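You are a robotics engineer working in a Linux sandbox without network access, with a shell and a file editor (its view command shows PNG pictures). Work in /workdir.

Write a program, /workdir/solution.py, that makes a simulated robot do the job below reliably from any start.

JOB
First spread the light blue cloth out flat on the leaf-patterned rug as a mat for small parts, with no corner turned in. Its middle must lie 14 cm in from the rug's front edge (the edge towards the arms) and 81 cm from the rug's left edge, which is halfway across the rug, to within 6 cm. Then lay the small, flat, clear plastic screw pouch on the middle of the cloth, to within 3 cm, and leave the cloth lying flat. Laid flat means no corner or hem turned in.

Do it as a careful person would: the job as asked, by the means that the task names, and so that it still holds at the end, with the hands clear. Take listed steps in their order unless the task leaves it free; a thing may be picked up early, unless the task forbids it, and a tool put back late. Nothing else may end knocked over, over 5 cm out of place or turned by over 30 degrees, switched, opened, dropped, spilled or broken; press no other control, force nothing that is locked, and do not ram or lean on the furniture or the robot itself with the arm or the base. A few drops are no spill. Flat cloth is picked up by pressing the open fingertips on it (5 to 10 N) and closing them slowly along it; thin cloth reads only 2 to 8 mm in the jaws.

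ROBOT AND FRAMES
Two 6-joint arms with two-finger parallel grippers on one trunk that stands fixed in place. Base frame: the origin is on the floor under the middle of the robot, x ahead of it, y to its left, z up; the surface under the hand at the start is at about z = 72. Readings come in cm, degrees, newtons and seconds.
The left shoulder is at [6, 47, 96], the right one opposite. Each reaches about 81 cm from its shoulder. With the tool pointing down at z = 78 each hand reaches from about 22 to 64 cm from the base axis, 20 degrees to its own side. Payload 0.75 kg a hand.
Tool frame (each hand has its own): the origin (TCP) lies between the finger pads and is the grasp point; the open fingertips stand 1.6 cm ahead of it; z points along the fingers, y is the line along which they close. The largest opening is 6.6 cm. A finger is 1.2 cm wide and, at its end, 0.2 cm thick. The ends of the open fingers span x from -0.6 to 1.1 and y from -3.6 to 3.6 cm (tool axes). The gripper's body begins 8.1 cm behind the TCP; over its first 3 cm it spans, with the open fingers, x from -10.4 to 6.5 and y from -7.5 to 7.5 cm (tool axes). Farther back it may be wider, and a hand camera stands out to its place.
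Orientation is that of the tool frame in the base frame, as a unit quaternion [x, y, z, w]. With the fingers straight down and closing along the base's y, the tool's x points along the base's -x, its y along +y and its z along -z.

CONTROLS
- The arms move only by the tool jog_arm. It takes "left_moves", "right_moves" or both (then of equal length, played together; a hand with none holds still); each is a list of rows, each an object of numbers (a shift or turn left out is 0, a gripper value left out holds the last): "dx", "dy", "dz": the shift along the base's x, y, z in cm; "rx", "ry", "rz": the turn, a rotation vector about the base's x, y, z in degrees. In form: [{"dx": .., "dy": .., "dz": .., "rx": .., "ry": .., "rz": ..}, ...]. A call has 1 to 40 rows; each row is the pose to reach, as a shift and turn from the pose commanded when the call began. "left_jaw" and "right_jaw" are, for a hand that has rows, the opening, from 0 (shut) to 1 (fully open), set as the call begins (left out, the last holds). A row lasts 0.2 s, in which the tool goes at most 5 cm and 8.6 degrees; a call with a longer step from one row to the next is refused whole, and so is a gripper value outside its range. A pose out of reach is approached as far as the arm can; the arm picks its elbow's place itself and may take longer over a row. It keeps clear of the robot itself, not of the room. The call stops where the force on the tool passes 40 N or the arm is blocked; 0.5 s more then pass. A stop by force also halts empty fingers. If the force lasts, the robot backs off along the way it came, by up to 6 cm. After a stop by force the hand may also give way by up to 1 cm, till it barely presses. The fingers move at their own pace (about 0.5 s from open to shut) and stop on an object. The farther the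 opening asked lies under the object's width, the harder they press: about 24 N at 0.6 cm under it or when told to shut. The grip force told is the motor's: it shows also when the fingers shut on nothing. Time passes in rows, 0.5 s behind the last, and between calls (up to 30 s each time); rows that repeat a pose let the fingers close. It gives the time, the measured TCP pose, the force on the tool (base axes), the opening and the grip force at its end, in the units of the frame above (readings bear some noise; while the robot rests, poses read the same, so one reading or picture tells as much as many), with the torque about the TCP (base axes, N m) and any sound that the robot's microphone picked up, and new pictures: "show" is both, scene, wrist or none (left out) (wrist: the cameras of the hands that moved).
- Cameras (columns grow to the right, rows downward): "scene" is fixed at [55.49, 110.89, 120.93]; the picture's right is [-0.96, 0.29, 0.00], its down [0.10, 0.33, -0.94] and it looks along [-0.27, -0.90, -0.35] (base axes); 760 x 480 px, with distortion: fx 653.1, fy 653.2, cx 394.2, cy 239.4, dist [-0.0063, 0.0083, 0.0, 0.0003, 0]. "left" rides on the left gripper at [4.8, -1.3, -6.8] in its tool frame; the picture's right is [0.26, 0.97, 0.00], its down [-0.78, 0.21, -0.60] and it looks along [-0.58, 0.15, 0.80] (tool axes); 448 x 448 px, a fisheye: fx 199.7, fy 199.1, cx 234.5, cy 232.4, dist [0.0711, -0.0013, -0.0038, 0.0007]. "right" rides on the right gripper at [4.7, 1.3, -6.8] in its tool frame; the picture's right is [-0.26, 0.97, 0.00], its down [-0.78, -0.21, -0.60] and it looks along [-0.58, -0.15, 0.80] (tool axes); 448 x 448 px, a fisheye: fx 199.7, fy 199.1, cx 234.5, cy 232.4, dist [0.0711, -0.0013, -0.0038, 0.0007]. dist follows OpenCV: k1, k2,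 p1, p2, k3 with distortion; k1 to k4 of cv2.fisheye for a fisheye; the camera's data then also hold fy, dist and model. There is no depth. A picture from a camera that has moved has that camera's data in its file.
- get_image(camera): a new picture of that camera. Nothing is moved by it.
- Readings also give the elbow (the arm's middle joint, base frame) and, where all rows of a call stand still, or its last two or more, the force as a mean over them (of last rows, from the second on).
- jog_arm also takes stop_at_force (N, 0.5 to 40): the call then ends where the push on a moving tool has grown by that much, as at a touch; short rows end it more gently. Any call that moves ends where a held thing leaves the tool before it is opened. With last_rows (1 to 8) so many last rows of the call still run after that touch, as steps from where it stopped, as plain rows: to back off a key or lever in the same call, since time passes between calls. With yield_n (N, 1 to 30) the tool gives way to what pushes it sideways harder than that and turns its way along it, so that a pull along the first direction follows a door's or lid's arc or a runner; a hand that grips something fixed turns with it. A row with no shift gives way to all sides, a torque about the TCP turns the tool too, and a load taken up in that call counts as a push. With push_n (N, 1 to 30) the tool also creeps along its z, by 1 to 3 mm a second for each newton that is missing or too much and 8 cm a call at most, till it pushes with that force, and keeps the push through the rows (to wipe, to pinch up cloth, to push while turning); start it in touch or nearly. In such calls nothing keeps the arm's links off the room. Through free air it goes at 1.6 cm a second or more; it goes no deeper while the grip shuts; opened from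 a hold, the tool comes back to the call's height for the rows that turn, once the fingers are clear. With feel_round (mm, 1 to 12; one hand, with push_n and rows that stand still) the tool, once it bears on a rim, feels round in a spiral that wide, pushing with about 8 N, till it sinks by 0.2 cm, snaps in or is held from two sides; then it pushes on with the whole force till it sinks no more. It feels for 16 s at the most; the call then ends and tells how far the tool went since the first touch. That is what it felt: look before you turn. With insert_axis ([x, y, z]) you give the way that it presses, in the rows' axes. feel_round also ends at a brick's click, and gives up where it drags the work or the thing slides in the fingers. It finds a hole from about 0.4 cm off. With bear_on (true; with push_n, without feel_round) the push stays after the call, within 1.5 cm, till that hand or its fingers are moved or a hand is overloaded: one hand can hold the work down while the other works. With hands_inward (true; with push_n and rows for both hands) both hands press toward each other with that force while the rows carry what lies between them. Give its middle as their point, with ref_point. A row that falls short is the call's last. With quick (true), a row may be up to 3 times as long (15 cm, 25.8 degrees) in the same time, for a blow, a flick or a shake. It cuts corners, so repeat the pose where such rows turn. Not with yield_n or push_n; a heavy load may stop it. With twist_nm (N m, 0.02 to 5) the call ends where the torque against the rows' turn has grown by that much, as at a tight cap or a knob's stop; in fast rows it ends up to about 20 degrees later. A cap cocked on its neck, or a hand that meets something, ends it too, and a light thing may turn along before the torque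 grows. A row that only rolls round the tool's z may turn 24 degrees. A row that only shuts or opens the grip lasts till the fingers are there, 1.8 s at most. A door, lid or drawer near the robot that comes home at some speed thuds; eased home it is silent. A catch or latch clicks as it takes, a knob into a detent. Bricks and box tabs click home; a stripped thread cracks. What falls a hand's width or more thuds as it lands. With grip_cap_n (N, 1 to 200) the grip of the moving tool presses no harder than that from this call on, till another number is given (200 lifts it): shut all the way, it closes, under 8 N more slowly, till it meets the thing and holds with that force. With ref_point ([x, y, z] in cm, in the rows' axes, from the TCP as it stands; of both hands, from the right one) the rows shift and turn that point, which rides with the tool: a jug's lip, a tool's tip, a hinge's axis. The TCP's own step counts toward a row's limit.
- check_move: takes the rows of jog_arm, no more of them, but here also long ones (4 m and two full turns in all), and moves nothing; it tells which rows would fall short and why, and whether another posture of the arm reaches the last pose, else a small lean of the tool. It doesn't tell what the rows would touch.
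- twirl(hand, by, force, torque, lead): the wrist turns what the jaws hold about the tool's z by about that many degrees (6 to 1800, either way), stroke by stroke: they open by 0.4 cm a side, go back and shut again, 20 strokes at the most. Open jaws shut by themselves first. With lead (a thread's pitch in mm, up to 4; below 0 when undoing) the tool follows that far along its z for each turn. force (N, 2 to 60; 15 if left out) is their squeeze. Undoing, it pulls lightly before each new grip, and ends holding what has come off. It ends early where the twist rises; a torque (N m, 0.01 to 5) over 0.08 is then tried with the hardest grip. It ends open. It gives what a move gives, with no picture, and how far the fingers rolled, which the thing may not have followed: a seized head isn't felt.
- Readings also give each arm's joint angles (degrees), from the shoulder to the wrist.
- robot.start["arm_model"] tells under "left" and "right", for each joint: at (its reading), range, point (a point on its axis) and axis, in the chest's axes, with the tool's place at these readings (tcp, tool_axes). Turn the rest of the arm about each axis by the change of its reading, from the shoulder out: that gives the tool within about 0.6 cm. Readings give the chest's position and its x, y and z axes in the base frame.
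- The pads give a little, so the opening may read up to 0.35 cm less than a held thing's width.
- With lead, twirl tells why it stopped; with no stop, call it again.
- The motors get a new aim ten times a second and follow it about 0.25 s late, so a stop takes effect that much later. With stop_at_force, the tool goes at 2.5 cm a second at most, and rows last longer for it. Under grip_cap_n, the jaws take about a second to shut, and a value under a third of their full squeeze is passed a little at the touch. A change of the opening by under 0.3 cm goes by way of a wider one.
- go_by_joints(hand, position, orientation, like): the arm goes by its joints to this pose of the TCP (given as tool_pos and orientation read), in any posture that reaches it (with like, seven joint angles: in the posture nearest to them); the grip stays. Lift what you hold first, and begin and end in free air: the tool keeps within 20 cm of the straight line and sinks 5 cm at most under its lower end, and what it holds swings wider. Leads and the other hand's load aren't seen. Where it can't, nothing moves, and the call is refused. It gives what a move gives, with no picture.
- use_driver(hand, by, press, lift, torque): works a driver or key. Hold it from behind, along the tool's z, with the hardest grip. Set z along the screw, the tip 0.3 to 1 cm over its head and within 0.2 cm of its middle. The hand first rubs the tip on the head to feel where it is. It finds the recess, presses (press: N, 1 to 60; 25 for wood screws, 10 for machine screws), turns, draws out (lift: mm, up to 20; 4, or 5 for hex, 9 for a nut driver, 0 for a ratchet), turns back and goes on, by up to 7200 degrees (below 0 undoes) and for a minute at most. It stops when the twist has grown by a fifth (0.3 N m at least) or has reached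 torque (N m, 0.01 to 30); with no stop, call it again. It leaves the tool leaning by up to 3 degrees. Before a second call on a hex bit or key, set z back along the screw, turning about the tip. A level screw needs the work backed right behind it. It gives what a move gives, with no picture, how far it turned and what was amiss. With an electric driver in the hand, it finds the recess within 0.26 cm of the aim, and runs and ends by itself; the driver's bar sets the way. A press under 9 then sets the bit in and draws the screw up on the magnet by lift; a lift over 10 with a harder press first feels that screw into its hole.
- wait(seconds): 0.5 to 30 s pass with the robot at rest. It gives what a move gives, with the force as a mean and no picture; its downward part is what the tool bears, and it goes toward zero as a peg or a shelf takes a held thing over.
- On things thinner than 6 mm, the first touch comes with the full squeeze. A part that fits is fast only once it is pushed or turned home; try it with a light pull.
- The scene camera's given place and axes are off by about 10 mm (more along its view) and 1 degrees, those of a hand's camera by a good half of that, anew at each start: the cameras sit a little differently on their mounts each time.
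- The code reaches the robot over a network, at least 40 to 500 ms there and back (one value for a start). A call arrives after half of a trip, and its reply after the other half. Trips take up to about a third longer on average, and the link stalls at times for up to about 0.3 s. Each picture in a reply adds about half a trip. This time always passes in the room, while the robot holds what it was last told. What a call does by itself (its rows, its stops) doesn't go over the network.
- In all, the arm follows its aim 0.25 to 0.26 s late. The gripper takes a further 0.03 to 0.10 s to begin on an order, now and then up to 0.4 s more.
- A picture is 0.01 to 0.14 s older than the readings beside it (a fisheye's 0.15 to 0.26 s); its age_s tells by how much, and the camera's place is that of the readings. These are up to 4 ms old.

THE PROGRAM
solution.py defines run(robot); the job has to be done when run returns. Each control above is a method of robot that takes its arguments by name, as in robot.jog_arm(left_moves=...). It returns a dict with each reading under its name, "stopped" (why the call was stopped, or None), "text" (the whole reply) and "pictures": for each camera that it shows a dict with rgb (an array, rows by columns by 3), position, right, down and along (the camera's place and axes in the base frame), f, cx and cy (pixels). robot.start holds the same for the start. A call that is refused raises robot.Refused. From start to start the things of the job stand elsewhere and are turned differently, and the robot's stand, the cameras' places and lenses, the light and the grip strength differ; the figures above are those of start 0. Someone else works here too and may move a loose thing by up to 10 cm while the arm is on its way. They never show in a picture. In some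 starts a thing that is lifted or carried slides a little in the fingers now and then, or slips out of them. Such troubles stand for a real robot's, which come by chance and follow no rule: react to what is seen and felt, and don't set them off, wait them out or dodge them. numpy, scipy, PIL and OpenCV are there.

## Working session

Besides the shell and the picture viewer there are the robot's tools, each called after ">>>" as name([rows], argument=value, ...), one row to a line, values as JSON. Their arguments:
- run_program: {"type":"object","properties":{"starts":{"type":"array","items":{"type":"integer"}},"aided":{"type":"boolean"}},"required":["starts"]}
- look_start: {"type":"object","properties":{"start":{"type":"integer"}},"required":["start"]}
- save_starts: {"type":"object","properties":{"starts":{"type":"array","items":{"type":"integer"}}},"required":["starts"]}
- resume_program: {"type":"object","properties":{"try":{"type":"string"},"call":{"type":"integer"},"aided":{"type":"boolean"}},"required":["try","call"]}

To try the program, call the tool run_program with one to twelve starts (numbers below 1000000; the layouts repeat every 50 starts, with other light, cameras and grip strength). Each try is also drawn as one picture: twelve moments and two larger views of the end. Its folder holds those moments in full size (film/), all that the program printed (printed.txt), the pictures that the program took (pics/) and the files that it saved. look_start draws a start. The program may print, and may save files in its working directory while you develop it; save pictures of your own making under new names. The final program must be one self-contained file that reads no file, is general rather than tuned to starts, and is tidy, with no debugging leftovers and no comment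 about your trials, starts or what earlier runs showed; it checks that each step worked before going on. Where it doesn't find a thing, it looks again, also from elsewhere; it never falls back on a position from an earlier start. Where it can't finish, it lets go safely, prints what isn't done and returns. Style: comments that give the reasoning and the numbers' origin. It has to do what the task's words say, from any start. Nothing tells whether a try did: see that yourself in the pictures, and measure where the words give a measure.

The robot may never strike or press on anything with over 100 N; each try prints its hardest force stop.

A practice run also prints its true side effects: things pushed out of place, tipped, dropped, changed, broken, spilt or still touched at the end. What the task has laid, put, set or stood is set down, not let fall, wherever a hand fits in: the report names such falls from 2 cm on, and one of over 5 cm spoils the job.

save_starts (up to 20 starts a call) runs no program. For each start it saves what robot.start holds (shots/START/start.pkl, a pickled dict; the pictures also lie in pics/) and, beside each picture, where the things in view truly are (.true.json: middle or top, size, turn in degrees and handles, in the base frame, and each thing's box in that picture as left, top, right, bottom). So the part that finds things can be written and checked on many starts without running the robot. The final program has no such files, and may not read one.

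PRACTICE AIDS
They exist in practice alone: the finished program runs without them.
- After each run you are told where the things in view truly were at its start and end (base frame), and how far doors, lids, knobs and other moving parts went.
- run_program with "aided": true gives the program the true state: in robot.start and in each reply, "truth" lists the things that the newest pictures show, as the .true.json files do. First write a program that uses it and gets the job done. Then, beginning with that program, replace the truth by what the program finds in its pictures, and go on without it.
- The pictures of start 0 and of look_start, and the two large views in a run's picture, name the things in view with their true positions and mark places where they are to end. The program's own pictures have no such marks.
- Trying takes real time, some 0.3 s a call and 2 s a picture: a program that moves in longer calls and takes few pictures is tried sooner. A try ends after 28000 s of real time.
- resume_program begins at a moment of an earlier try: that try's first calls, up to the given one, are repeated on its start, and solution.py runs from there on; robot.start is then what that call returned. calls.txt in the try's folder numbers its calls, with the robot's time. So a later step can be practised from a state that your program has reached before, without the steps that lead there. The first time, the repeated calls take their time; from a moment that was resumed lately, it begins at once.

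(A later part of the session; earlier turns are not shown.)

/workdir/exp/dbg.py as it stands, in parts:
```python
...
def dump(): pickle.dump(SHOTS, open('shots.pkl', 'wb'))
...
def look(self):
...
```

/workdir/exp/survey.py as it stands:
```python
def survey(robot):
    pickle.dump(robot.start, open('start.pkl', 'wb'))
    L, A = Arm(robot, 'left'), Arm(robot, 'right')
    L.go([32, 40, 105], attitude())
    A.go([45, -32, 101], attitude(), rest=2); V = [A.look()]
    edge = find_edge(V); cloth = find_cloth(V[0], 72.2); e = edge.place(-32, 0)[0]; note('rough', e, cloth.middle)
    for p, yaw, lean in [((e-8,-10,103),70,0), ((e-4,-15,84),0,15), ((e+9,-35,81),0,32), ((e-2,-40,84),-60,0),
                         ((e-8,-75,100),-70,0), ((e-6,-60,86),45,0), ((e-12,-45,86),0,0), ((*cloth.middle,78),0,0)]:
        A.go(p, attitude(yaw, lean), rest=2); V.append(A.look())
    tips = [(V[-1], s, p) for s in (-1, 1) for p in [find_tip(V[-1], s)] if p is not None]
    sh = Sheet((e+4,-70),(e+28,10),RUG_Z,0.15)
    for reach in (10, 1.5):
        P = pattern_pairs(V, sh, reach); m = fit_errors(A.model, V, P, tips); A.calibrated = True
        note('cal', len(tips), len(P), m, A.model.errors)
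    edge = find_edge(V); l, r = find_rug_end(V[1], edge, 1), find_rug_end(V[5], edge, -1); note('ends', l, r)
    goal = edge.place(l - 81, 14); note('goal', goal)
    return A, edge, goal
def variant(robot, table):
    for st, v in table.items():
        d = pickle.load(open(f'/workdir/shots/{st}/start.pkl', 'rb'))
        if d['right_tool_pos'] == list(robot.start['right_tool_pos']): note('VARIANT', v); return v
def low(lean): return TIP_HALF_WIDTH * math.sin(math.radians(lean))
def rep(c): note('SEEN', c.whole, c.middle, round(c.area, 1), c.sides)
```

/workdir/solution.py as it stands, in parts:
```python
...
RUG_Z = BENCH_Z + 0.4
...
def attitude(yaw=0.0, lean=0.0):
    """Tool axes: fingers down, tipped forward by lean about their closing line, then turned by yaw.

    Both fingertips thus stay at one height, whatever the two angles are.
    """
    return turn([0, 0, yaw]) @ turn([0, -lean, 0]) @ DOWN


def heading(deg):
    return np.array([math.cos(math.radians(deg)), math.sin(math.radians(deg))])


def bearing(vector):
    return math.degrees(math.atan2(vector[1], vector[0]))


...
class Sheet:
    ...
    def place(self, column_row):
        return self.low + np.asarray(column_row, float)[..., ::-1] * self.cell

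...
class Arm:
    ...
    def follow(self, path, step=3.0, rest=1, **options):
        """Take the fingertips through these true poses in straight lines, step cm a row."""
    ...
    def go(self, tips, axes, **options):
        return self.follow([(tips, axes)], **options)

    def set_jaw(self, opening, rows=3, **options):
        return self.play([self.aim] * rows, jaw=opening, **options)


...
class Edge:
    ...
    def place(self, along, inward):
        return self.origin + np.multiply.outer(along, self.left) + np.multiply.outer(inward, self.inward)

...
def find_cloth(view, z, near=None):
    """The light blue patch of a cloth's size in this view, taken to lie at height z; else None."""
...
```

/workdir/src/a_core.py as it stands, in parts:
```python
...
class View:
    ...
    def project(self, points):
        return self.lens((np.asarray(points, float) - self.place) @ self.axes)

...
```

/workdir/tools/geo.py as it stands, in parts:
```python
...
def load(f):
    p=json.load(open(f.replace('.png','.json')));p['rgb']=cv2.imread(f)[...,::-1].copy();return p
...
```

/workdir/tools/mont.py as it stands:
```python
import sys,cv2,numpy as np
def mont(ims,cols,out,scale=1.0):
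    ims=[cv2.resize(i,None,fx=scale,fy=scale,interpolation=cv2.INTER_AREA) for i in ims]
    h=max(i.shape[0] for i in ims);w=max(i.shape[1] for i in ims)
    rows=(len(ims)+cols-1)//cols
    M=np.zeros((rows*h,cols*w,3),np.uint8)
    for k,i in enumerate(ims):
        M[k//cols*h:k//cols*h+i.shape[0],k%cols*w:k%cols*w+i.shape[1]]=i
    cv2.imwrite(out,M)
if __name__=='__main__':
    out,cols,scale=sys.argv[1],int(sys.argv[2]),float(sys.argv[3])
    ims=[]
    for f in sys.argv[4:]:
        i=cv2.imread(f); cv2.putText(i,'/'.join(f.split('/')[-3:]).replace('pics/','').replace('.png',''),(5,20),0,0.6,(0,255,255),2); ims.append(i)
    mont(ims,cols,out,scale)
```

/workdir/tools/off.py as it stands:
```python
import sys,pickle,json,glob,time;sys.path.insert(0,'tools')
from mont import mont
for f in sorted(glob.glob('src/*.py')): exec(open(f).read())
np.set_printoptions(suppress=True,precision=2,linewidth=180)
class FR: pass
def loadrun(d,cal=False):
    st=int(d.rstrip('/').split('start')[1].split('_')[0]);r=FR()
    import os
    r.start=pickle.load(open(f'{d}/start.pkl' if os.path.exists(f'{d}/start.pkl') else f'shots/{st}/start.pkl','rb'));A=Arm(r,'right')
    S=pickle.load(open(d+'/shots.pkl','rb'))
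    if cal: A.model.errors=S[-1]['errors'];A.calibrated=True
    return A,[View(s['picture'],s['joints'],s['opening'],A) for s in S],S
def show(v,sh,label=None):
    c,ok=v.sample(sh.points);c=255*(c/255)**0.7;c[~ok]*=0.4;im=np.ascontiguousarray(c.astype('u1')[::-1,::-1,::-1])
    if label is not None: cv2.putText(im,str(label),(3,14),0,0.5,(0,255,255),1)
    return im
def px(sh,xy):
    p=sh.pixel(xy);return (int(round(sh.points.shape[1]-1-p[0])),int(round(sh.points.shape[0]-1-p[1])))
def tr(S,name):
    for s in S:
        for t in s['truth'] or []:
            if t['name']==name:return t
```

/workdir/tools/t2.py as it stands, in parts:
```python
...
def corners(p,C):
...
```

>>> run_program(starts=[33,28,13], aided=true)

```text
start 33: the program ran to its end; ended at 98 s after 51 calls; force stops 0; side effects: none; picture: runs/007_start33/film.png
truly, at the start (base frame, cm): microfibre cloth middle [37.2, -23.2, 72.1]; rug front top [61.0, -22.0, 72.4], turned -90.0 degrees; screw bag middle [31.5, -51.9, 72.2], turned -146.0 degrees; dropper cap middle [69.3, 13.8, 78.9], turned 0.0 degrees; alcohol pad middle [39.0, 35.0, 73.4], turned -90.0 degrees; computer mouse middle [65.4, -65.9, 74.1], turned -94.0 degrees; oil bottle middle [69.3, 13.8, 75.5], turned 0.0 degrees; blue brush middle [27.0, 36.3, 72.3], turned -82.0 degrees; plastic spudger middle [31.0, 36.0, 72.2], turned -94.0 degrees; memory module middle [84.4, -38.5, 91.6], turned -88.0 degrees; laptop lid middle [84.3, -31.3, 89.9], turned to -0.0 degrees (shut 0.0, open 130.0)
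truly, at the end (base frame, cm): microfibre cloth middle [62.7, -34.6, 72.7]; rug front top [61.0, -22.0, 72.4], turned -90.0 degrees; screw bag middle [31.5, -51.9, 72.2], turned -146.0 degrees; laptop lid middle [84.3, -31.3, 89.9], turned to -0.0 degrees (shut 0.0, open 130.0); memory module middle [84.4, -38.5, 91.6], turned -88.0 degrees; laptop middle [84.7, -31.3, 91.3], turned -88.0 degrees; dust brush middle [88.1, -45.5, 92.3], turned 100.0 degrees; fan rotor middle [90.9, -33.2, 91.6], turned to -0.0 degrees (shut 0.0, open 360.0); alcohol pad middle [39.0, 35.0, 73.4], turned -90.0 degrees; plastic spudger middle [31.0, 36.0, 72.2], turned -94.0 degrees; blue brush middle [27.0, 36.3, 72.3], turned -82.0 degrees; cooling fan middle [91.4, -33.2, 91.6], turned -88.0 degrees; cross bit middle [92.9, -33.9, 92.7], turned 58.0 degrees; computer mouse middle [65.4, -65.9, 74.1], turned -94.0 degrees; precision screwdriver middle [93.3, -26.8, 92.7], turned 56.0 degrees; near controller right stick middle [85.8, -7.0, 76.7], turned to -0.0 degrees (shut -22.0, open 22.0)
truly, parts that move: laptop lid turns from 0 (shut) to 130 (open) degrees: -0 at the start, -0 to -0 on the way, -0 at the end; near controller right stick turns from -22 (shut) to 22 (open) degrees: -0 at the start, -0 to -0 on the way, -0 at the end; near controller left stick turns from -22 (shut) to 22 (open) degrees: -0 at the start, -0 to -0 on the way, -0 at the end; fan rotor turns from 0 (shut) to 360 (open) degrees: -0 at the start, -0 to -0 on the way, -0 at the end

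start 28: the program ran to its end; ended at 94 s after 49 calls; force stops 0; side effects: none; picture: runs/007_start28/film.png
truly, at the start (base frame, cm): microfibre cloth middle [37.2, -18.2, 72.1]; rug front top [61.0, -17.0, 72.4], turned -90.0 degrees; screw bag middle [46.6, -42.9, 72.2], turned -57.0 degrees; alcohol pad middle [39.0, 40.0, 73.4], turned -90.0 degrees; dropper cap middle [69.3, 18.8, 78.9], turned 0.0 degrees; blue brush middle [27.0, 41.3, 72.3], turned -82.0 degrees; plastic spudger middle [31.0, 41.0, 72.2], turned -94.0 degrees; oil bottle middle [69.3, 18.8, 75.5], turned 0.0 degrees
truly, at the end (base frame, cm): microfibre cloth middle [62.5, -30.5, 72.7]; rug front top [61.0, -17.0, 72.4], turned -90.0 degrees; screw bag middle [46.6, -42.9, 72.2], turned -57.0 degrees; laptop lid middle [84.3, -26.3, 89.9], turned to -0.0 degrees (shut 0.0, open 130.0); memory module middle [84.4, -33.5, 91.6], turned -88.0 degrees; laptop middle [84.7, -26.3, 91.3], turned -88.0 degrees; dust brush middle [88.1, -40.5, 92.3], turned 100.0 degrees; alcohol pad middle [39.0, 40.0, 73.4], turned -90.0 degrees; plastic spudger middle [31.0, 41.0, 72.2], turned -94.0 degrees; fan rotor middle [90.9, -28.2, 91.6], turned to -0.0 degrees (shut 0.0, open 360.0); blue brush middle [27.0, 41.3, 72.3], turned -82.0 degrees; cooling fan middle [91.4, -28.2, 91.6], turned -88.0 degrees; cross bit middle [92.9, -28.9, 92.7], turned 58.0 degrees; computer mouse middle [65.4, -60.9, 74.1], turned -94.0 degrees; precision screwdriver middle [93.3, -21.8, 92.7], turned 56.0 degrees; near controller right stick middle [85.8, -2.0, 76.7], turned to -0.0 degrees (shut -22.0, open 22.0)
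truly, parts that move: laptop lid turns from 0 (shut) to 130 (open) degrees: -0 at the start, -0 to -0 on the way, -0 at the end; near controller right stick turns from -22 (shut) to 22 (open) degrees: -0 at the start, -0 to -0 on the way, -0 at the end; near controller left stick turns from -22 (shut) to 22 (open) degrees: -0 at the start, -0 to -0 on the way, -0 at the end; fan rotor turns from 0 (shut) to 360 (open) degrees: -0 at the start, -0 to -0 on the way, -0 at the end

start 13: the program crashed; ended at 38 s after 19 calls; force stops 0; side effects: none; picture: runs/007_start13/film.png
truly, at the start (base frame, cm): microfibre cloth middle [42.2, -18.2, 72.1]; rug front top [66.0, -17.0, 72.4], turned -90.0 degrees; screw bag middle [51.0, -58.4, 72.2], turned -171.0 degrees; alcohol pad middle [44.0, 40.0, 73.4], turned -90.0 degrees; blue brush middle [32.0, 41.3, 72.3], turned -82.0 degrees; plastic spudger middle [36.0, 41.0, 72.2], turned -94.0 degrees
truly, at the end (base frame, cm): microfibre cloth middle [42.2, -18.2, 72.1]; rug front top [66.0, -17.0, 72.4], turned -90.0 degrees; screw bag middle [51.0, -58.4, 72.2], turned -171.0 degrees; blue brush middle [32.0, 41.3, 72.3], turned -82.0 degrees; plastic spudger middle [36.0, 41.0, 72.2], turned -94.0 degrees; alcohol pad middle [44.0, 40.0, 73.4], turned -90.0 degrees
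truly, parts that move: laptop lid turns from 0 (shut) to 130 (open) degrees: -0 at the start, -0 to -0 on the way, -0 at the end; near controller right stick turns from -22 (shut) to 22 (open) degrees: -0 at the start, -0 to -0 on the way, -0 at the end; fan rotor turns from 0 (shut) to 360 (open) degrees: -0 at the start, -0 to -0 on the way, -0 at the end
Traceback (most recent call last):
  File "solution.py", line 531, in run
    A, edge, goal = survey(robot)
                    ~~~~~~^^^^^^^
  File "solution.py", line 521, in survey
    goal = edge.place(l - 81, 14); note('goal', goal)
                      ~~^~~~
TypeError: unsupported operand type(s) for -: 'NoneType' and 'int'
```

```bash
cd /workdir; grep -v shot runs/007_start33/log.txt | sed -n '/^cal/,$p' | cut -c1-175; echo; grep -E "TRUE|SEEN|ends|cal" runs/007_start28/log.txt | tail -9; grep -E "^(cal|ends|rough)" runs/007_start13/log.txt; python3 tools/mont.py view/a.png 4 0.9 $(ls runs/007_start33/pics/*right.png | tail -8) $(ls runs/007_start28/pics/*right.png | tail -3) $(ls runs/007_start13/pics/*right.png | sed -n 3p)
```

```text
cal 2 8 0.1728973934288291 [-0.   -0.02 -0.12  6.61 -0.32  2.83  0.17 -0.49  0.    0.    0.03 -0.44  0.03  0.37  0.01 -0.01 -0.12]
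cal 2 23 0.13798476846798358 [-0.   -0.09  0.08  6.62 -0.44  2.85 -0.02 -0.3   0.   -0.    0.02 -0.49  0.1   0.41 -0.   -0.02 -0.13]
ends 47.60173729004022 -115.42969644933754
goal [ 63.52 -32.23]
      TRUE cloth [37.2, -23.2, 72.1] top 72.2 sides [14.6 14.7 14.7 14.7] z [72.1 72.1 72.1 72.2]
    t=40 n=6 tips=[ 38.58 -22.52  86.73] lean=1.7 roll=-1.2 yaw=-0.0 lag=[-0.2  -0.57 -1.26] F=[-1.6 -2.6 -9. ] w=6.61  
      TRUE cloth [37.2, -23.2, 72.1] top 72.2 sides [14.6 14.7 14.7 14.7] z [72.1 72.1 72.1 72.2]
SEEN True [ 36.38 -21.58] 212.4 [14.16 14.2  14.16 14.2 ]
    t=43 n=6 tips=[ 41.37 -21.09  75.52] lean=35.8 roll=0.5 yaw=6.7 lag=[ 0.12 -0.09  0.52] F=[4.1 1.3 4.1] w=4.0 {'jaw': 4.0} 
    t=45 n=7 tips=[ 41.03 -21.27  73.61] lean=35.4 roll=-0.0 yaw=7.0 lag=[-0.2  -0.26  0.29] F=[-3.3 -3.2  6.3] w=4.0  
    t=46 n=4 tips=[ 40.95 -21.31  73.03] lean=35.2 roll=0.0 yaw=7.0 lag=[-0.28 -0.3   0.21] F=[-3.6 -4.4  7.5] w=4.0  
    t=47 n=3 tips=[ 40.91 -21.39  72.67] lean=35.1 roll=-0.2 yaw=6.9 lag=[-0.32 -0.37  0.15] F=[-5.4 -6.2  7.4] w=4.0  
    t=49 n=4 tips=[ 40.96 -21.4   72.31] lean=35.3 roll=-0.2 yaw=6.9 lag=[-0.26 -0.38  0.19] F=[-5.8 -7.7  9.1] w=4.0  
    t=50 n=4 tips=[ 41.16 -21.29  72.29] lean=35.8 roll=-0.2 yaw=6.9 lag=[-0.08 -0.27  0.57] F=[-5.  -8.3 13.1] w=4.0  
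    t=52 n=4 tips=[ 41.38 -21.07  72.29] lean=36.4 roll=-0.0 yaw=7.4 lag=[ 0.13 -0.05  0.98] F=[-7.6 -6.9 14.2] w=4.0  
      TRUE cloth [37.7, -22.9, 72.1] top 72.2 sides [14.6 14.7 14.7 14.8] z [72.1 72.1 72.1 72.2]
    t=58 n=2 tips=[ 41.46 -21.    72.31] lean=36.6 roll=0.0 yaw=7.1 lag=[0.2  0.02 1.  ] F=[-5.7 -5.8 11.8] w=3.0 {'jaw': np.float64(3.0)} 
    t=64 n=2 tips=[ 41.52 -20.97  72.31] lean=36.5 roll=0.0 yaw=7.3 lag=[0.25 0.05 1.  ] F=[-5.  -5.  12.3] w=2.04 {'jaw': np.float64(2.0)} 
    t=66 n=2 tips=[ 41.6  -20.81  72.31] lean=36.7 roll=0.5 yaw=7.2 lag=[0.33 0.2  0.99] F=[0.  1.8 9.6] w=0.86 {'jaw': np.float64(1.0)} 
    t=71 n=2 tips=[ 41.6  -20.84  72.29] lean=36.6 roll=0.2 yaw=7.2 lag=[0.33 0.18 0.98] F=[-2.6 -1.9 11.5] w=0.6 {'jaw': np.float64(0.0)} 
      TRUE cloth [38.3, -22.8, 72.3] top 74.6 sides [14.7 10.3 14.6 14.7] z [72.1 72.1 72.1 72.2]
    t=74 n=7 tips=[ 40.88 -21.35  73.15] lean=34.5 roll=-0.8 yaw=7.3 lag=[-0.34 -0.31 -0.88] F=[  6.3   8.6 -12. ] w=0.21  
      TRUE cloth [37.7, -23.2, 72.4] top 75.3 sides [14.7 10.2 14.7 14.7] z [72.1 72.1 72.1 72.2]
    t=84 n=42 tips=[ 67.87 -31.77  73.12] lean=34.9 roll=0.2 yaw=4.6 lag=[-0.5   0.12 -0.39] F=[-19.2  -5.6   5.2] w=0.21  
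      TRUE cloth [63.8, -34.0, 72.9] top 74.9 sides [14.6 11.  10.9 14.6] z [72.5 73.7 72.5 72.6]
    t=86 n=4 tips=[ 68.01 -31.8   73.03] lean=35.1 roll=0.1 yaw=4.4 lag=[-0.38  0.08  0.11] F=[-14.9  -4.8   9.7] w=0.21  
    t=87 n=4 tips=[ 68.22 -31.77  73.01] lean=35.4 roll=0.1 yaw=4.4 lag=[-0.17  0.11  0.49] F=[-12.   -3.2  11.8] w=0.21  
    t=88 n=4 tips=[ 68.35 -31.76  73.  ] lean=36.0 roll=0.1 yaw=4.5 lag=[-0.06  0.13  0.87] F=[-16.4  -4.4  14.6] w=0.21  
    t=90 n=2 tips=[ 68.38 -31.63  72.94] lean=36.0 roll=0.1 yaw=4.6 lag=[-0.03  0.26  0.81] F=[-11.7  -2.3  12.7] w=1.97 {'jaw': 2} 
      TRUE cloth [64.2, -34.0, 72.8] top 74.5 sides [14.7 12.3 10.9 14.7] z [72.6 73.3 72.5 72.6]
    t=91 n=2 tips=[ 68.39 -31.5   72.95] lean=36.1 roll=0.1 yaw=5.0 lag=[-0.02  0.39  0.82] F=[-9.8 -1.3 10.2] w=3.94 {'jaw': 4} 
      TRUE cloth [64.2, -34.0, 72.7] top 74.2 sides [14.7 13.6 11.  14.8] z [73.3 73.2 72.5 72.6]
    t=93 n=2 tips=[ 68.44 -31.6   72.94] lean=36.1 roll=0.1 yaw=4.8 lag=[0.03 0.28 0.81] F=[-9.7 -2.7 11.6] w=6.55 {'jaw': 6.6} 
      TRUE cloth [64.2, -34.2, 72.7] top 75.2 sides [13.7 13.6 10.7 14.8] z [75.2 73.3 72.5 72.6]
    t=97 n=19 tips=[ 55.44 -32.27  89.81] lean=0.3 roll=-0.0 yaw=0.2 lag=[-0.08 -0.03 -0.18] F=[-20.1  -5.5  -2.1] w=6.6  
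      TRUE cloth [62.7, -34.6, 72.7] top 74.8 sides [13.7 10.9 14.8 14.6] z [74.3 72.5 72.6 72.5]
SEEN False [ 62.24 -32.45] 202.6 [14.5  13.65 11.67 14.53]

      TRUE cloth [37.5, -18.0, 72.1] top 72.2 sides [14.7 14.7 14.7 14.7] z [72.1 72.1 72.1 72.2]
      TRUE cloth [38.2, -17.8, 72.2] top 74.1 sides [14.7 11.  14.7 14.7] z [72.2 72.1 72.1 72.2]
      TRUE cloth [37.6, -18.4, 72.3] top 74.0 sides [14.6 10.9 14.7 14.7] z [72.1 72.1 72.1 72.2]
      TRUE cloth [63.8, -28.4, 72.8] top 74.3 sides [11.7 11.1 14.6 14.8] z [73.3 72.5 72.5 72.6]
      TRUE cloth [64.2, -28.4, 72.7] top 73.6 sides [12.7 12.3 14.8 14.8] z [72.8 72.5 72.5 72.6]
      TRUE cloth [64.3, -28.7, 72.6] top 73.7 sides [12.8 13.1 14.7 14.8] z [73.2 72.5 72.5 72.6]
      TRUE cloth [64.4, -29.6, 72.6] top 73.7 sides [12.8 13.2 14.6 14.8] z [73.3 72.5 72.5 72.6]
      TRUE cloth [62.5, -30.5, 72.7] top 74.5 sides [13.2 13.6 14.7 14.7] z [73.1 72.5 72.5 72.6]
SEEN True [ 63.06 -32.71] 210.4 [13.72 13.82 14.5  14.58]
rough 55.497192345199664 [ 41.69 -20.94]
cal 2 17 0.13198866008287993 [ 0.01 -0.01  0.6   2.39 -1.07  4.11 -0.3   0.29 -0.   -0.    0.36  0.04 -0.07  0.08  0.58 -0.55 -0.37]
cal 2 17 0.12145757833015398 [-0.02 -0.13  0.68  2.4  -1.06  4.14 -0.4   0.41 -0.    0.    0.26  0.03 -0.06  0.09  0.57 -0.55 -0.37]
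ends None None
```

View /workdir/view/a.png

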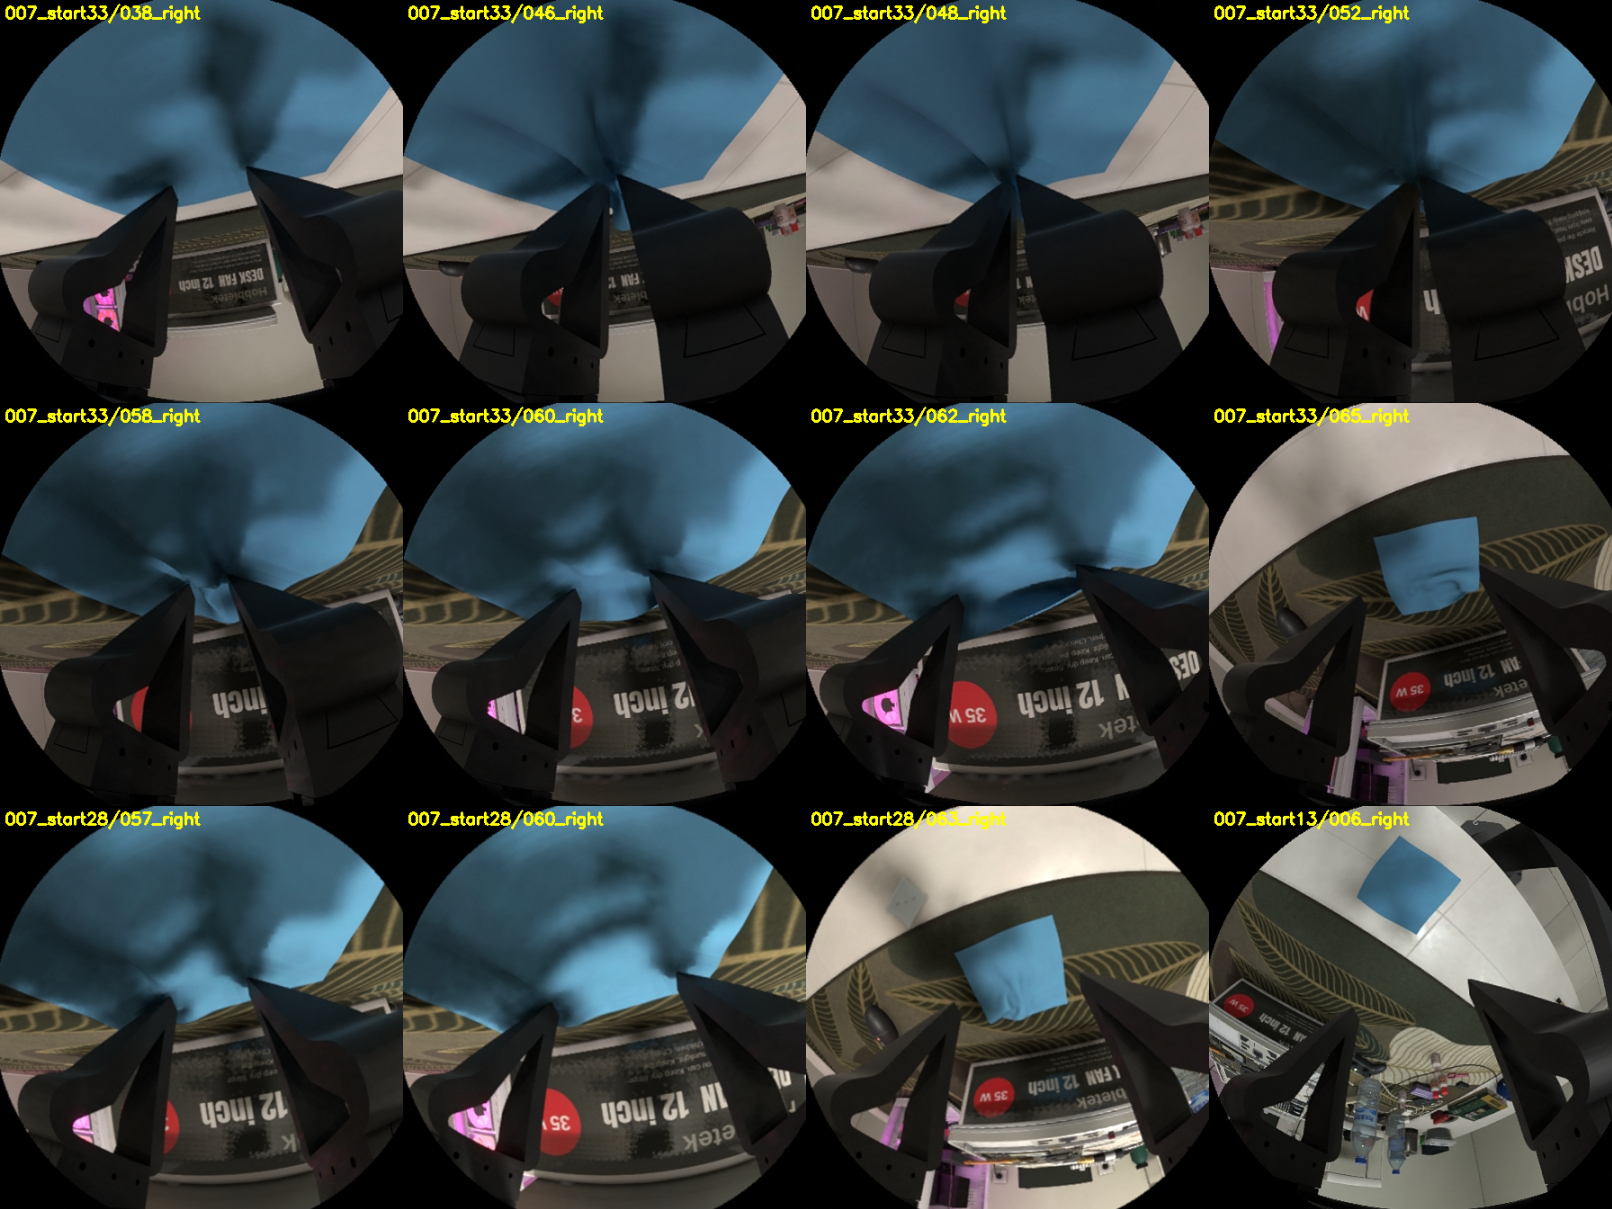

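```bash
cd /workdir; python3 - <<'E'
s=open('exp/survey.py').read()
s=s.replace("((e-8,-10,103),70,0)","((e-4,-10,103),85,0)").replace("((e-8,-75,100),-70,0)","((e-4,-75,100),-85,0)")
s=s.replace("goal = edge.place(l - 81, 14)","goal = edge.place(l - 81 if l else r + 81, 14)")
open('exp/survey.py','w').write(s)
E
cat > exp/e5.py <<'E'
def run(robot):
    gap, inset, lift, off, via = variant(robot, {33: (3.0, 3.0, 2.0, 0, 0), 13: (3.0, 3.0, 2.0, 20, 1), 2: (3.0, 3.0, 4.0, 20, 1)})
    A, edge, goal = survey(robot)
    c = find_cloth(A.look(), 72.2)
    A.go((*(c.middle + [3, 0]), 88), attitude(), rest=2); c = find_cloth(A.look(), 72.2); rep(c)
    k = np.argmax(c.corners @ heading(-45)); d = c.corners[k] - c.middle; arm_ = np.linalg.norm(d) - inset; diag = bearing(d)
    p = c.middle + heading(diag) * arm_; lean = 38; R = attitude(diag + off, lean)
    A.go((*p, 75), R, jaw=gap); z = 72.2 + low(lean)
    A.go((*p, z - 1.0), R, step=0.5, rest=2)
    for j in np.arange(gap - 1, -0.1, -1): A.set_jaw(j, 2)
    A.look()
    A.go((*p, z + lift + 0.6), R, step=0.5)
    q = goal + heading(-38) * arm_; z2 = RUG_Z + 0.2 + low(lean); R2 = attitude(-20, lean)
    if via: pts = [p, p + [7, 0], p + [14, -0.5], q - 7 * heading(-50), q]; yaws = [diag + off, -5, 0, -10, -20]
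    else: pts = list(np.linspace(p, q, 5)); yaws = np.linspace(diag + off, -20, 5)
    for w, y, l in list(zip(pts, yaws, [lift, lift, lift, lift * 0.7, 1.0]))[1:]:
        A.go((*w, z2 + l), attitude(y, lean), step=0.8); A.look(); robot.get_image(camera='scene')
    A.go((*q, z2 - 0.3), R2, step=0.4, rest=2)
    for j in (1.5, gap + 0.3): A.set_jaw(j, 2)
    A.look()
    A.follow([((*(q - [0.7, 0]), z2 + 3.5), R2), ((*(q - [8, 0]), z2 + 7), R2)], step=1.0)
    A.go((goal[0] - 10, goal[1], 88), attitude(0, 10), jaw=6.6, rest=2)
    rep(find_cloth(A.look(), 72.6))
    dump()
E
cat src/*.py exp/dbg.py exp/survey.py exp/e5.py > solution.py
```

```text
(no output)
```

>>> run_program(starts=[33,13,2], aided=true)

```text
start 33: the program ran to its end; ended at 80 s after 48 calls; force stops 0; side effects: none; picture: runs/008_start33/film.png
truly, at the start (base frame, cm): microfibre cloth middle [37.2, -23.2, 72.1]; rug front top [61.0, -22.0, 72.4], turned -90.0 degrees; screw bag middle [31.5, -51.9, 72.2], turned -146.0 degrees; dropper cap middle [69.3, 13.8, 78.9], turned 0.0 degrees; alcohol pad middle [39.0, 35.0, 73.4], turned -90.0 degrees; computer mouse middle [65.4, -65.9, 74.1], turned -94.0 degrees; oil bottle middle [69.3, 13.8, 75.5], turned 0.0 degrees; blue brush middle [27.0, 36.3, 72.3], turned -82.0 degrees; plastic spudger middle [31.0, 36.0, 72.2], turned -94.0 degrees; memory module middle [84.4, -38.5, 91.6], turned -88.0 degrees; laptop lid middle [84.3, -31.3, 89.9], turned to -0.0 degrees (shut 0.0, open 130.0)
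truly, at the end (base frame, cm): microfibre cloth middle [61.4, -35.0, 72.7]; rug front top [61.0, -22.0, 72.4], turned -90.0 degrees; screw bag middle [31.5, -51.9, 72.2], turned -146.0 degrees; laptop lid middle [84.3, -31.3, 89.9], turned to -0.0 degrees (shut 0.0, open 130.0); memory module middle [84.4, -38.5, 91.6], turned -88.0 degrees; laptop middle [84.7, -31.3, 91.3], turned -88.0 degrees; alcohol pad middle [39.0, 35.0, 73.4], turned -90.0 degrees; plastic spudger middle [31.0, 36.0, 72.2], turned -94.0 degrees; blue brush middle [27.0, 36.3, 72.3], turned -82.0 degrees; dust brush middle [88.1, -45.5, 92.3], turned 100.0 degrees; computer mouse middle [65.4, -65.9, 74.1], turned -94.0 degrees; cooling fan middle [91.4, -33.2, 91.6], turned -88.0 degrees; cross bit middle [92.9, -33.9, 92.7], turned 58.0 degrees; precision screwdriver middle [93.3, -26.8, 92.7], turned 56.0 degrees; near controller right stick middle [85.8, -7.0, 76.7], turned to -0.0 degrees (shut -22.0, open 22.0); star pillow middle [56.3, 59.5, 75.5]
truly, parts that move: laptop lid turns from 0 (shut) to 130 (open) degrees: -0 at the start, -0 to -0 on the way, -0 at the end; near controller right stick turns from -22 (shut) to 22 (open) degrees: -0 at the start, -0 to -0 on the way, -0 at the end; near controller left stick turns from -22 (shut) to 22 (open) degrees: -0 at the start, -0 to -0 on the way, -0 at the end

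start 13: the program crashed; ended at 39 s after 19 calls; force stops 0; side effects: none; picture: runs/008_start13/film.png
truly, at the start (base frame, cm): microfibre cloth middle [42.2, -18.2, 72.1]; rug front top [66.0, -17.0, 72.4], turned -90.0 degrees; screw bag middle [51.0, -58.4, 72.2], turned -171.0 degrees; alcohol pad middle [44.0, 40.0, 73.4], turned -90.0 degrees; blue brush middle [32.0, 41.3, 72.3], turned -82.0 degrees; plastic spudger middle [36.0, 41.0, 72.2], turned -94.0 degrees
truly, at the end (base frame, cm): microfibre cloth middle [42.2, -18.2, 72.1]; rug front top [66.0, -17.0, 72.4], turned -90.0 degrees; screw bag middle [51.0, -58.4, 72.2], turned -171.0 degrees; blue brush middle [32.0, 41.3, 72.3], turned -82.0 degrees; plastic spudger middle [36.0, 41.0, 72.2], turned -94.0 degrees; alcohol pad middle [44.0, 40.0, 73.4], turned -90.0 degrees
truly, parts that move: laptop lid turns from 0 (shut) to 130 (open) degrees: -0 at the start, -0 to -0 on the way, -0 at the end; fan rotor turns from 0 (shut) to 360 (open) degrees: -0 at the start, -0 to -0 on the way, -0 at the end
Traceback (most recent call last):
  File "solution.py", line 531, in run
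    A, edge, goal = survey(robot)
                    ~~~~~~^^^^^^^
  File "solution.py", line 521, in survey
    goal = edge.place(l - 81 if l else r + 81, 14); note('goal', goal)
                                       ~~^~~~
TypeError: unsupported operand type(s) for +: 'NoneType' and 'int'

start 2: the program ran to its end; ended at 91 s after 48 calls; force stops 1, the hardest at 41 N; side effects: none; picture: runs/008_start2/film.png
truly, at the start (base frame, cm): microfibre cloth middle [37.2, -23.2, 72.1]; rug front top [61.0, -22.0, 72.4], turned -90.0 degrees; screw bag middle [36.1, -54.9, 72.2], turned -31.0 degrees; blue brush middle [27.0, 36.3, 72.3], turned -82.0 degrees; alcohol pad middle [39.0, 35.0, 73.4], turned -90.0 degrees; plastic spudger middle [31.0, 36.0, 72.2], turned -94.0 degrees; dropper cap middle [69.3, 13.8, 78.9], turned 0.0 degrees
truly, at the end (base frame, cm): microfibre cloth middle [62.4, -33.4, 72.5]; rug front top [61.0, -22.0, 72.4], turned -90.0 degrees; screw bag middle [36.1, -54.9, 72.2], turned -31.0 degrees; laptop lid middle [84.3, -31.3, 89.9], turned to -0.0 degrees (shut 0.0, open 130.0); memory module middle [84.4, -38.5, 91.6], turned -88.0 degrees; laptop middle [84.7, -31.3, 91.3], turned -88.0 degrees; board power button middle [85.3, -44.3, 91.6], slid to -0.0 (shut 0.0, open 0.1); front fan screw middle [87.4, -31.5, 91.8], turned to -0.0 degrees (shut 0.0, open 1800.0); alcohol pad middle [39.0, 35.0, 73.4], turned -90.0 degrees; plastic spudger middle [31.0, 36.0, 72.2], turned -94.0 degrees; right fan screw middle [88.5, -36.3, 91.8], turned to -0.0 degrees (shut 0.0, open 1800.0); blue brush middle [27.0, 36.3, 72.3], turned -82.0 degrees; dust brush middle [88.1, -45.5, 92.3], turned 100.0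 degrees; computer mouse middle [65.4, -65.9, 74.1], turned -94.0 degrees; cooling fan middle [91.4, -33.2, 91.6], turned -88.0 degrees; precision screwdriver middle [93.3, -26.8, 92.7], turned 56.0 degrees
truly, parts that move: laptop lid turns from 0 (shut) to 130 (open) degrees: -0 at the start, -0 to -0 on the way, -0 at the end; board power button slides from 0 (shut) to 1 (open) mm: -0 at the start, -0 to -0 on the way, -0 at the end; front fan screw turns from 0 (shut) to 1800 (open) degrees: -0 at the start, -0 to -0 on the way, -0 at the end; near controller right stick turns from -22 (shut) to 22 (open) degrees: -0 at the start, -0 to -0 on the way, -0 at the end; right fan screw turns from 0 (shut) to 1800 (open) degrees: -0 at the start, -0 to -0 on the way, -0 at the end
```

```bash
cd /workdir; for s in 33 2; do grep -v shot runs/008_start$s/log.txt | sed -n '/^SEEN/,$p' | sed 's/lag=.*\] w=/w=/' | cut -c1-150; echo; done; cat > tools/t8.py <<'E'
exec(open('tools/off.py').read())
ims=[]
for st in (33,2):
    for f in sorted(glob.glob(f'runs/008_start{st}/pics/*scene.png'))[1:]:
        import geo;p=geo.load(f);u,v,_=geo.project(p,[58,-30,78]);ims.append(cv2.resize(cv2.getRectSubPix(p['rgb'][...,::-1].copy(),(260,200),(float(u),float(v))),None,fx=1.7,fy=1.7))
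for st in (33,2):
    A,V,S=loadrun(f'runs/008_start{st}',1);ims.append(V[-1].rgb[:340,:442,::-1])
A,V,S=loadrun('runs/006_start33')
for k in (3,7):ims.append(cv2.imread(sorted(glob.glob('runs/008_start13/pics/*right.png'))[k-1])[100:440,:442])
mont(ims,4,'view/a.png')
E
python3 tools/t8.py
```

```text
SEEN True [ 36.39 -21.57] 211.7 [14.16 14.1  14.05 14.19]
    t=43 n=8 tips=[ 41.33 -28.65  75.02] lean=38.8 roll=4.6 yaw=-45.8 w=3.01 {'jaw': 3.0} 
    t=46 n=10 tips=[ 41.36 -28.7   72.27] lean=39.8 roll=4.1 yaw=-45.8 w=3.15  
    t=47 n=2 tips=[ 41.33 -28.76  72.27] lean=40.0 roll=3.7 yaw=-45.6 w=2.24 {'jaw': np.float64(2.0)} stopped in row 2 (right hand): the held thing le
    t=48 n=2 tips=[ 41.34 -28.76  72.28] lean=40.0 roll=3.7 yaw=-45.6 w=0.83 {'jaw': np.float64(1.0)} 
    t=54 n=2 tips=[ 41.36 -28.74  72.29] lean=39.9 roll=3.8 yaw=-45.5 w=0.21 {'jaw': np.float64(0.0)} 
      TRUE cloth [37.3, -23.7, 72.2] top 73.3 sides [13.3 14.6 14.7 14.7] z [72.1 72.1 72.1 72.2]
    t=57 n=9 tips=[ 41.4  -26.53  74.05] lean=37.7 roll=-1.2 yaw=-39.7 w=0.21  
    t=59 n=10 tips=[ 48.35 -28.58  75.11] lean=37.5 roll=0.2 yaw=-34.8 w=0.2  
      TRUE cloth [42.5, -25.8, 72.7] top 75.6 sides [11.9 14.6 14.7 14.8] z [73.1 72.1 72.1 72.2]
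    t=62 n=10 tips=[ 55.08 -31.18  75.  ] lean=37.7 roll=0.4 yaw=-29.8 w=0.2  
      TRUE cloth [48.3, -29.3, 72.7] top 75.4 sides [11.1 14.7 12.7 14.8] z [74.3 72.6 72.1 72.2]
    t=66 n=11 tips=[ 61.84 -33.66  74.21] lean=37.5 roll=0.5 yaw=-25.1 w=0.2  
      TRUE cloth [54.3, -32.2, 72.8] top 74.6 sides [11.6 14.8 11.1 14.8] z [73.5 72.8 72.1 72.6]
    t=69 n=11 tips=[ 68.58 -36.25  73.57] lean=37.0 roll=0.8 yaw=-20.3 w=0.2  
      TRUE cloth [60.8, -35.0, 72.7] top 74.0 sides [11.8 14.9 10.9 14.8] z [72.7 73.  72.5 72.6]
    t=71 n=6 tips=[ 68.91 -36.31  73.04] lean=37.7 roll=1.0 yaw=-20.2 w=0.2  
    t=73 n=2 tips=[ 68.97 -36.48  73.05] lean=37.8 roll=0.8 yaw=-20.4 w=1.48 {'jaw': 1.5} 
    t=74 n=2 tips=[ 69.01 -36.56  73.01] lean=37.7 roll=0.9 yaw=-20.4 w=3.22 {'jaw': 3.3} 
      TRUE cloth [61.5, -34.9, 72.6] top 73.4 sides [12.5 14.2 10.8 14.8] z [72.5 72.7 72.5 72.6]
    t=78 n=14 tips=[ 60.64 -36.56  78.14] lean=36.0 roll=-0.2 yaw=-20.3 w=3.28  
    t=80 n=7 tips=[ 53.   -32.29  86.22] lean=7.5 roll=-0.3 yaw=-0.6 w=6.57 {'jaw': 6.6} 
      TRUE cloth [61.4, -35.0, 72.7] top 73.9 sides [11.8 14.6 10.9 14.8] z [72.7 72.8 72.5 72.6]
SEEN False [ 60.47 -32.97] 173.9 [12.12 15.37 10.67 14.51]

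SEEN False [ 36.4  -22.02] 213.0 [14.25 14.08 14.24 14.18]
    t=47 n=7 tips=[ 41.74 -28.44  75.42] lean=38.7 roll=5.2 yaw=-25.1 w=3.0 {'jaw': 3.0} 
    t=50 n=10 tips=[ 41.26 -28.83  72.44] lean=39.4 roll=4.2 yaw=-25.3 w=3.13  
    t=51 n=2 tips=[ 41.27 -28.88  72.47] lean=39.7 roll=4.1 yaw=-25.4 w=2.63 {'jaw': np.float64(2.0)} stopped in row 1 (right hand): the force on the 
    t=53 n=2 tips=[ 41.29 -28.88  72.48] lean=39.8 roll=4.1 yaw=-25.4 w=0.97 {'jaw': np.float64(1.0)} 
    t=59 n=2 tips=[ 41.29 -28.88  72.48] lean=39.8 roll=4.2 yaw=-25.3 w=0.21 {'jaw': np.float64(0.0)} 
      TRUE cloth [37.6, -23.8, 72.2] top 72.9 sides [13.5 14.7 14.7 14.7] z [72.1 72.1 72.1 72.2]
    t=63 n=12 tips=[ 41.38 -27.04  76.03] lean=37.0 roll=-1.1 yaw=-19.9 w=0.21  
    t=66 n=10 tips=[ 48.62 -26.48  77.02] lean=37.8 roll=0.3 yaw=-5.1 w=0.21  
      TRUE cloth [42.9, -24.9, 73.1] top 77.3 sides [11.7 14.3 14.7 14.6] z [75.2 72.1 72.1 72.1]
    t=69 n=10 tips=[ 55.5  -26.88  76.91] lean=37.8 roll=0.4 yaw=-0.4 w=0.21  
      TRUE cloth [49.0, -26.8, 73.2] top 77.2 sides [12.3 14.5 14.7 14.7] z [75.7 72.5 72.1 72.5]
    t=74 n=14 tips=[ 64.06 -30.99  75.49] lean=37.8 roll=0.6 yaw=-9.7 w=0.21  
      TRUE cloth [57.1, -29.9, 73.0] top 75.7 sides [12.9 14.6 14.6 14.7] z [74.1 72.5 72.1 72.6]
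    t=78 n=11 tips=[ 68.43 -36.36  73.62] lean=37.6 roll=0.3 yaw=-19.7 w=0.21  
      TRUE cloth [62.1, -33.4, 72.6] top 73.8 sides [13.4 14.7 14.7 14.8] z [72.5 72.5 72.5 72.6]
    t=81 n=6 tips=[ 68.72 -36.45  73.  ] lean=38.0 roll=0.3 yaw=-20.0 w=0.2  
    t=82 n=2 tips=[ 68.78 -36.56  72.96] lean=38.1 roll=0.4 yaw=-20.0 w=1.48 {'jaw': 1.5} 
    t=84 n=2 tips=[ 68.8  -36.64  72.92] lean=37.9 roll=0.5 yaw=-20.2 w=3.26 {'jaw': 3.3} 
      TRUE cloth [62.5, -33.2, 72.5] top 72.9 sides [14.4 14.7 14.7 14.7] z [72.6 72.5 72.5 72.6]
    t=88 n=14 tips=[ 60.36 -36.86  77.9 ] lean=36.1 roll=-1.2 yaw=-20.7 w=3.28  
    t=90 n=7 tips=[ 52.89 -32.25  86.04] lean=7.8 roll=-0.6 yaw=-0.5 w=6.57 {'jaw': 6.6} 
      TRUE cloth [62.4, -33.4, 72.5] top 73.5 sides [14.  14.6 14.7 14.8] z [72.5 72.5 72.5 72.6]
SEEN False [ 61.59 -32.39] 194.1 [13.55 15.07  9.93 14.51]
```

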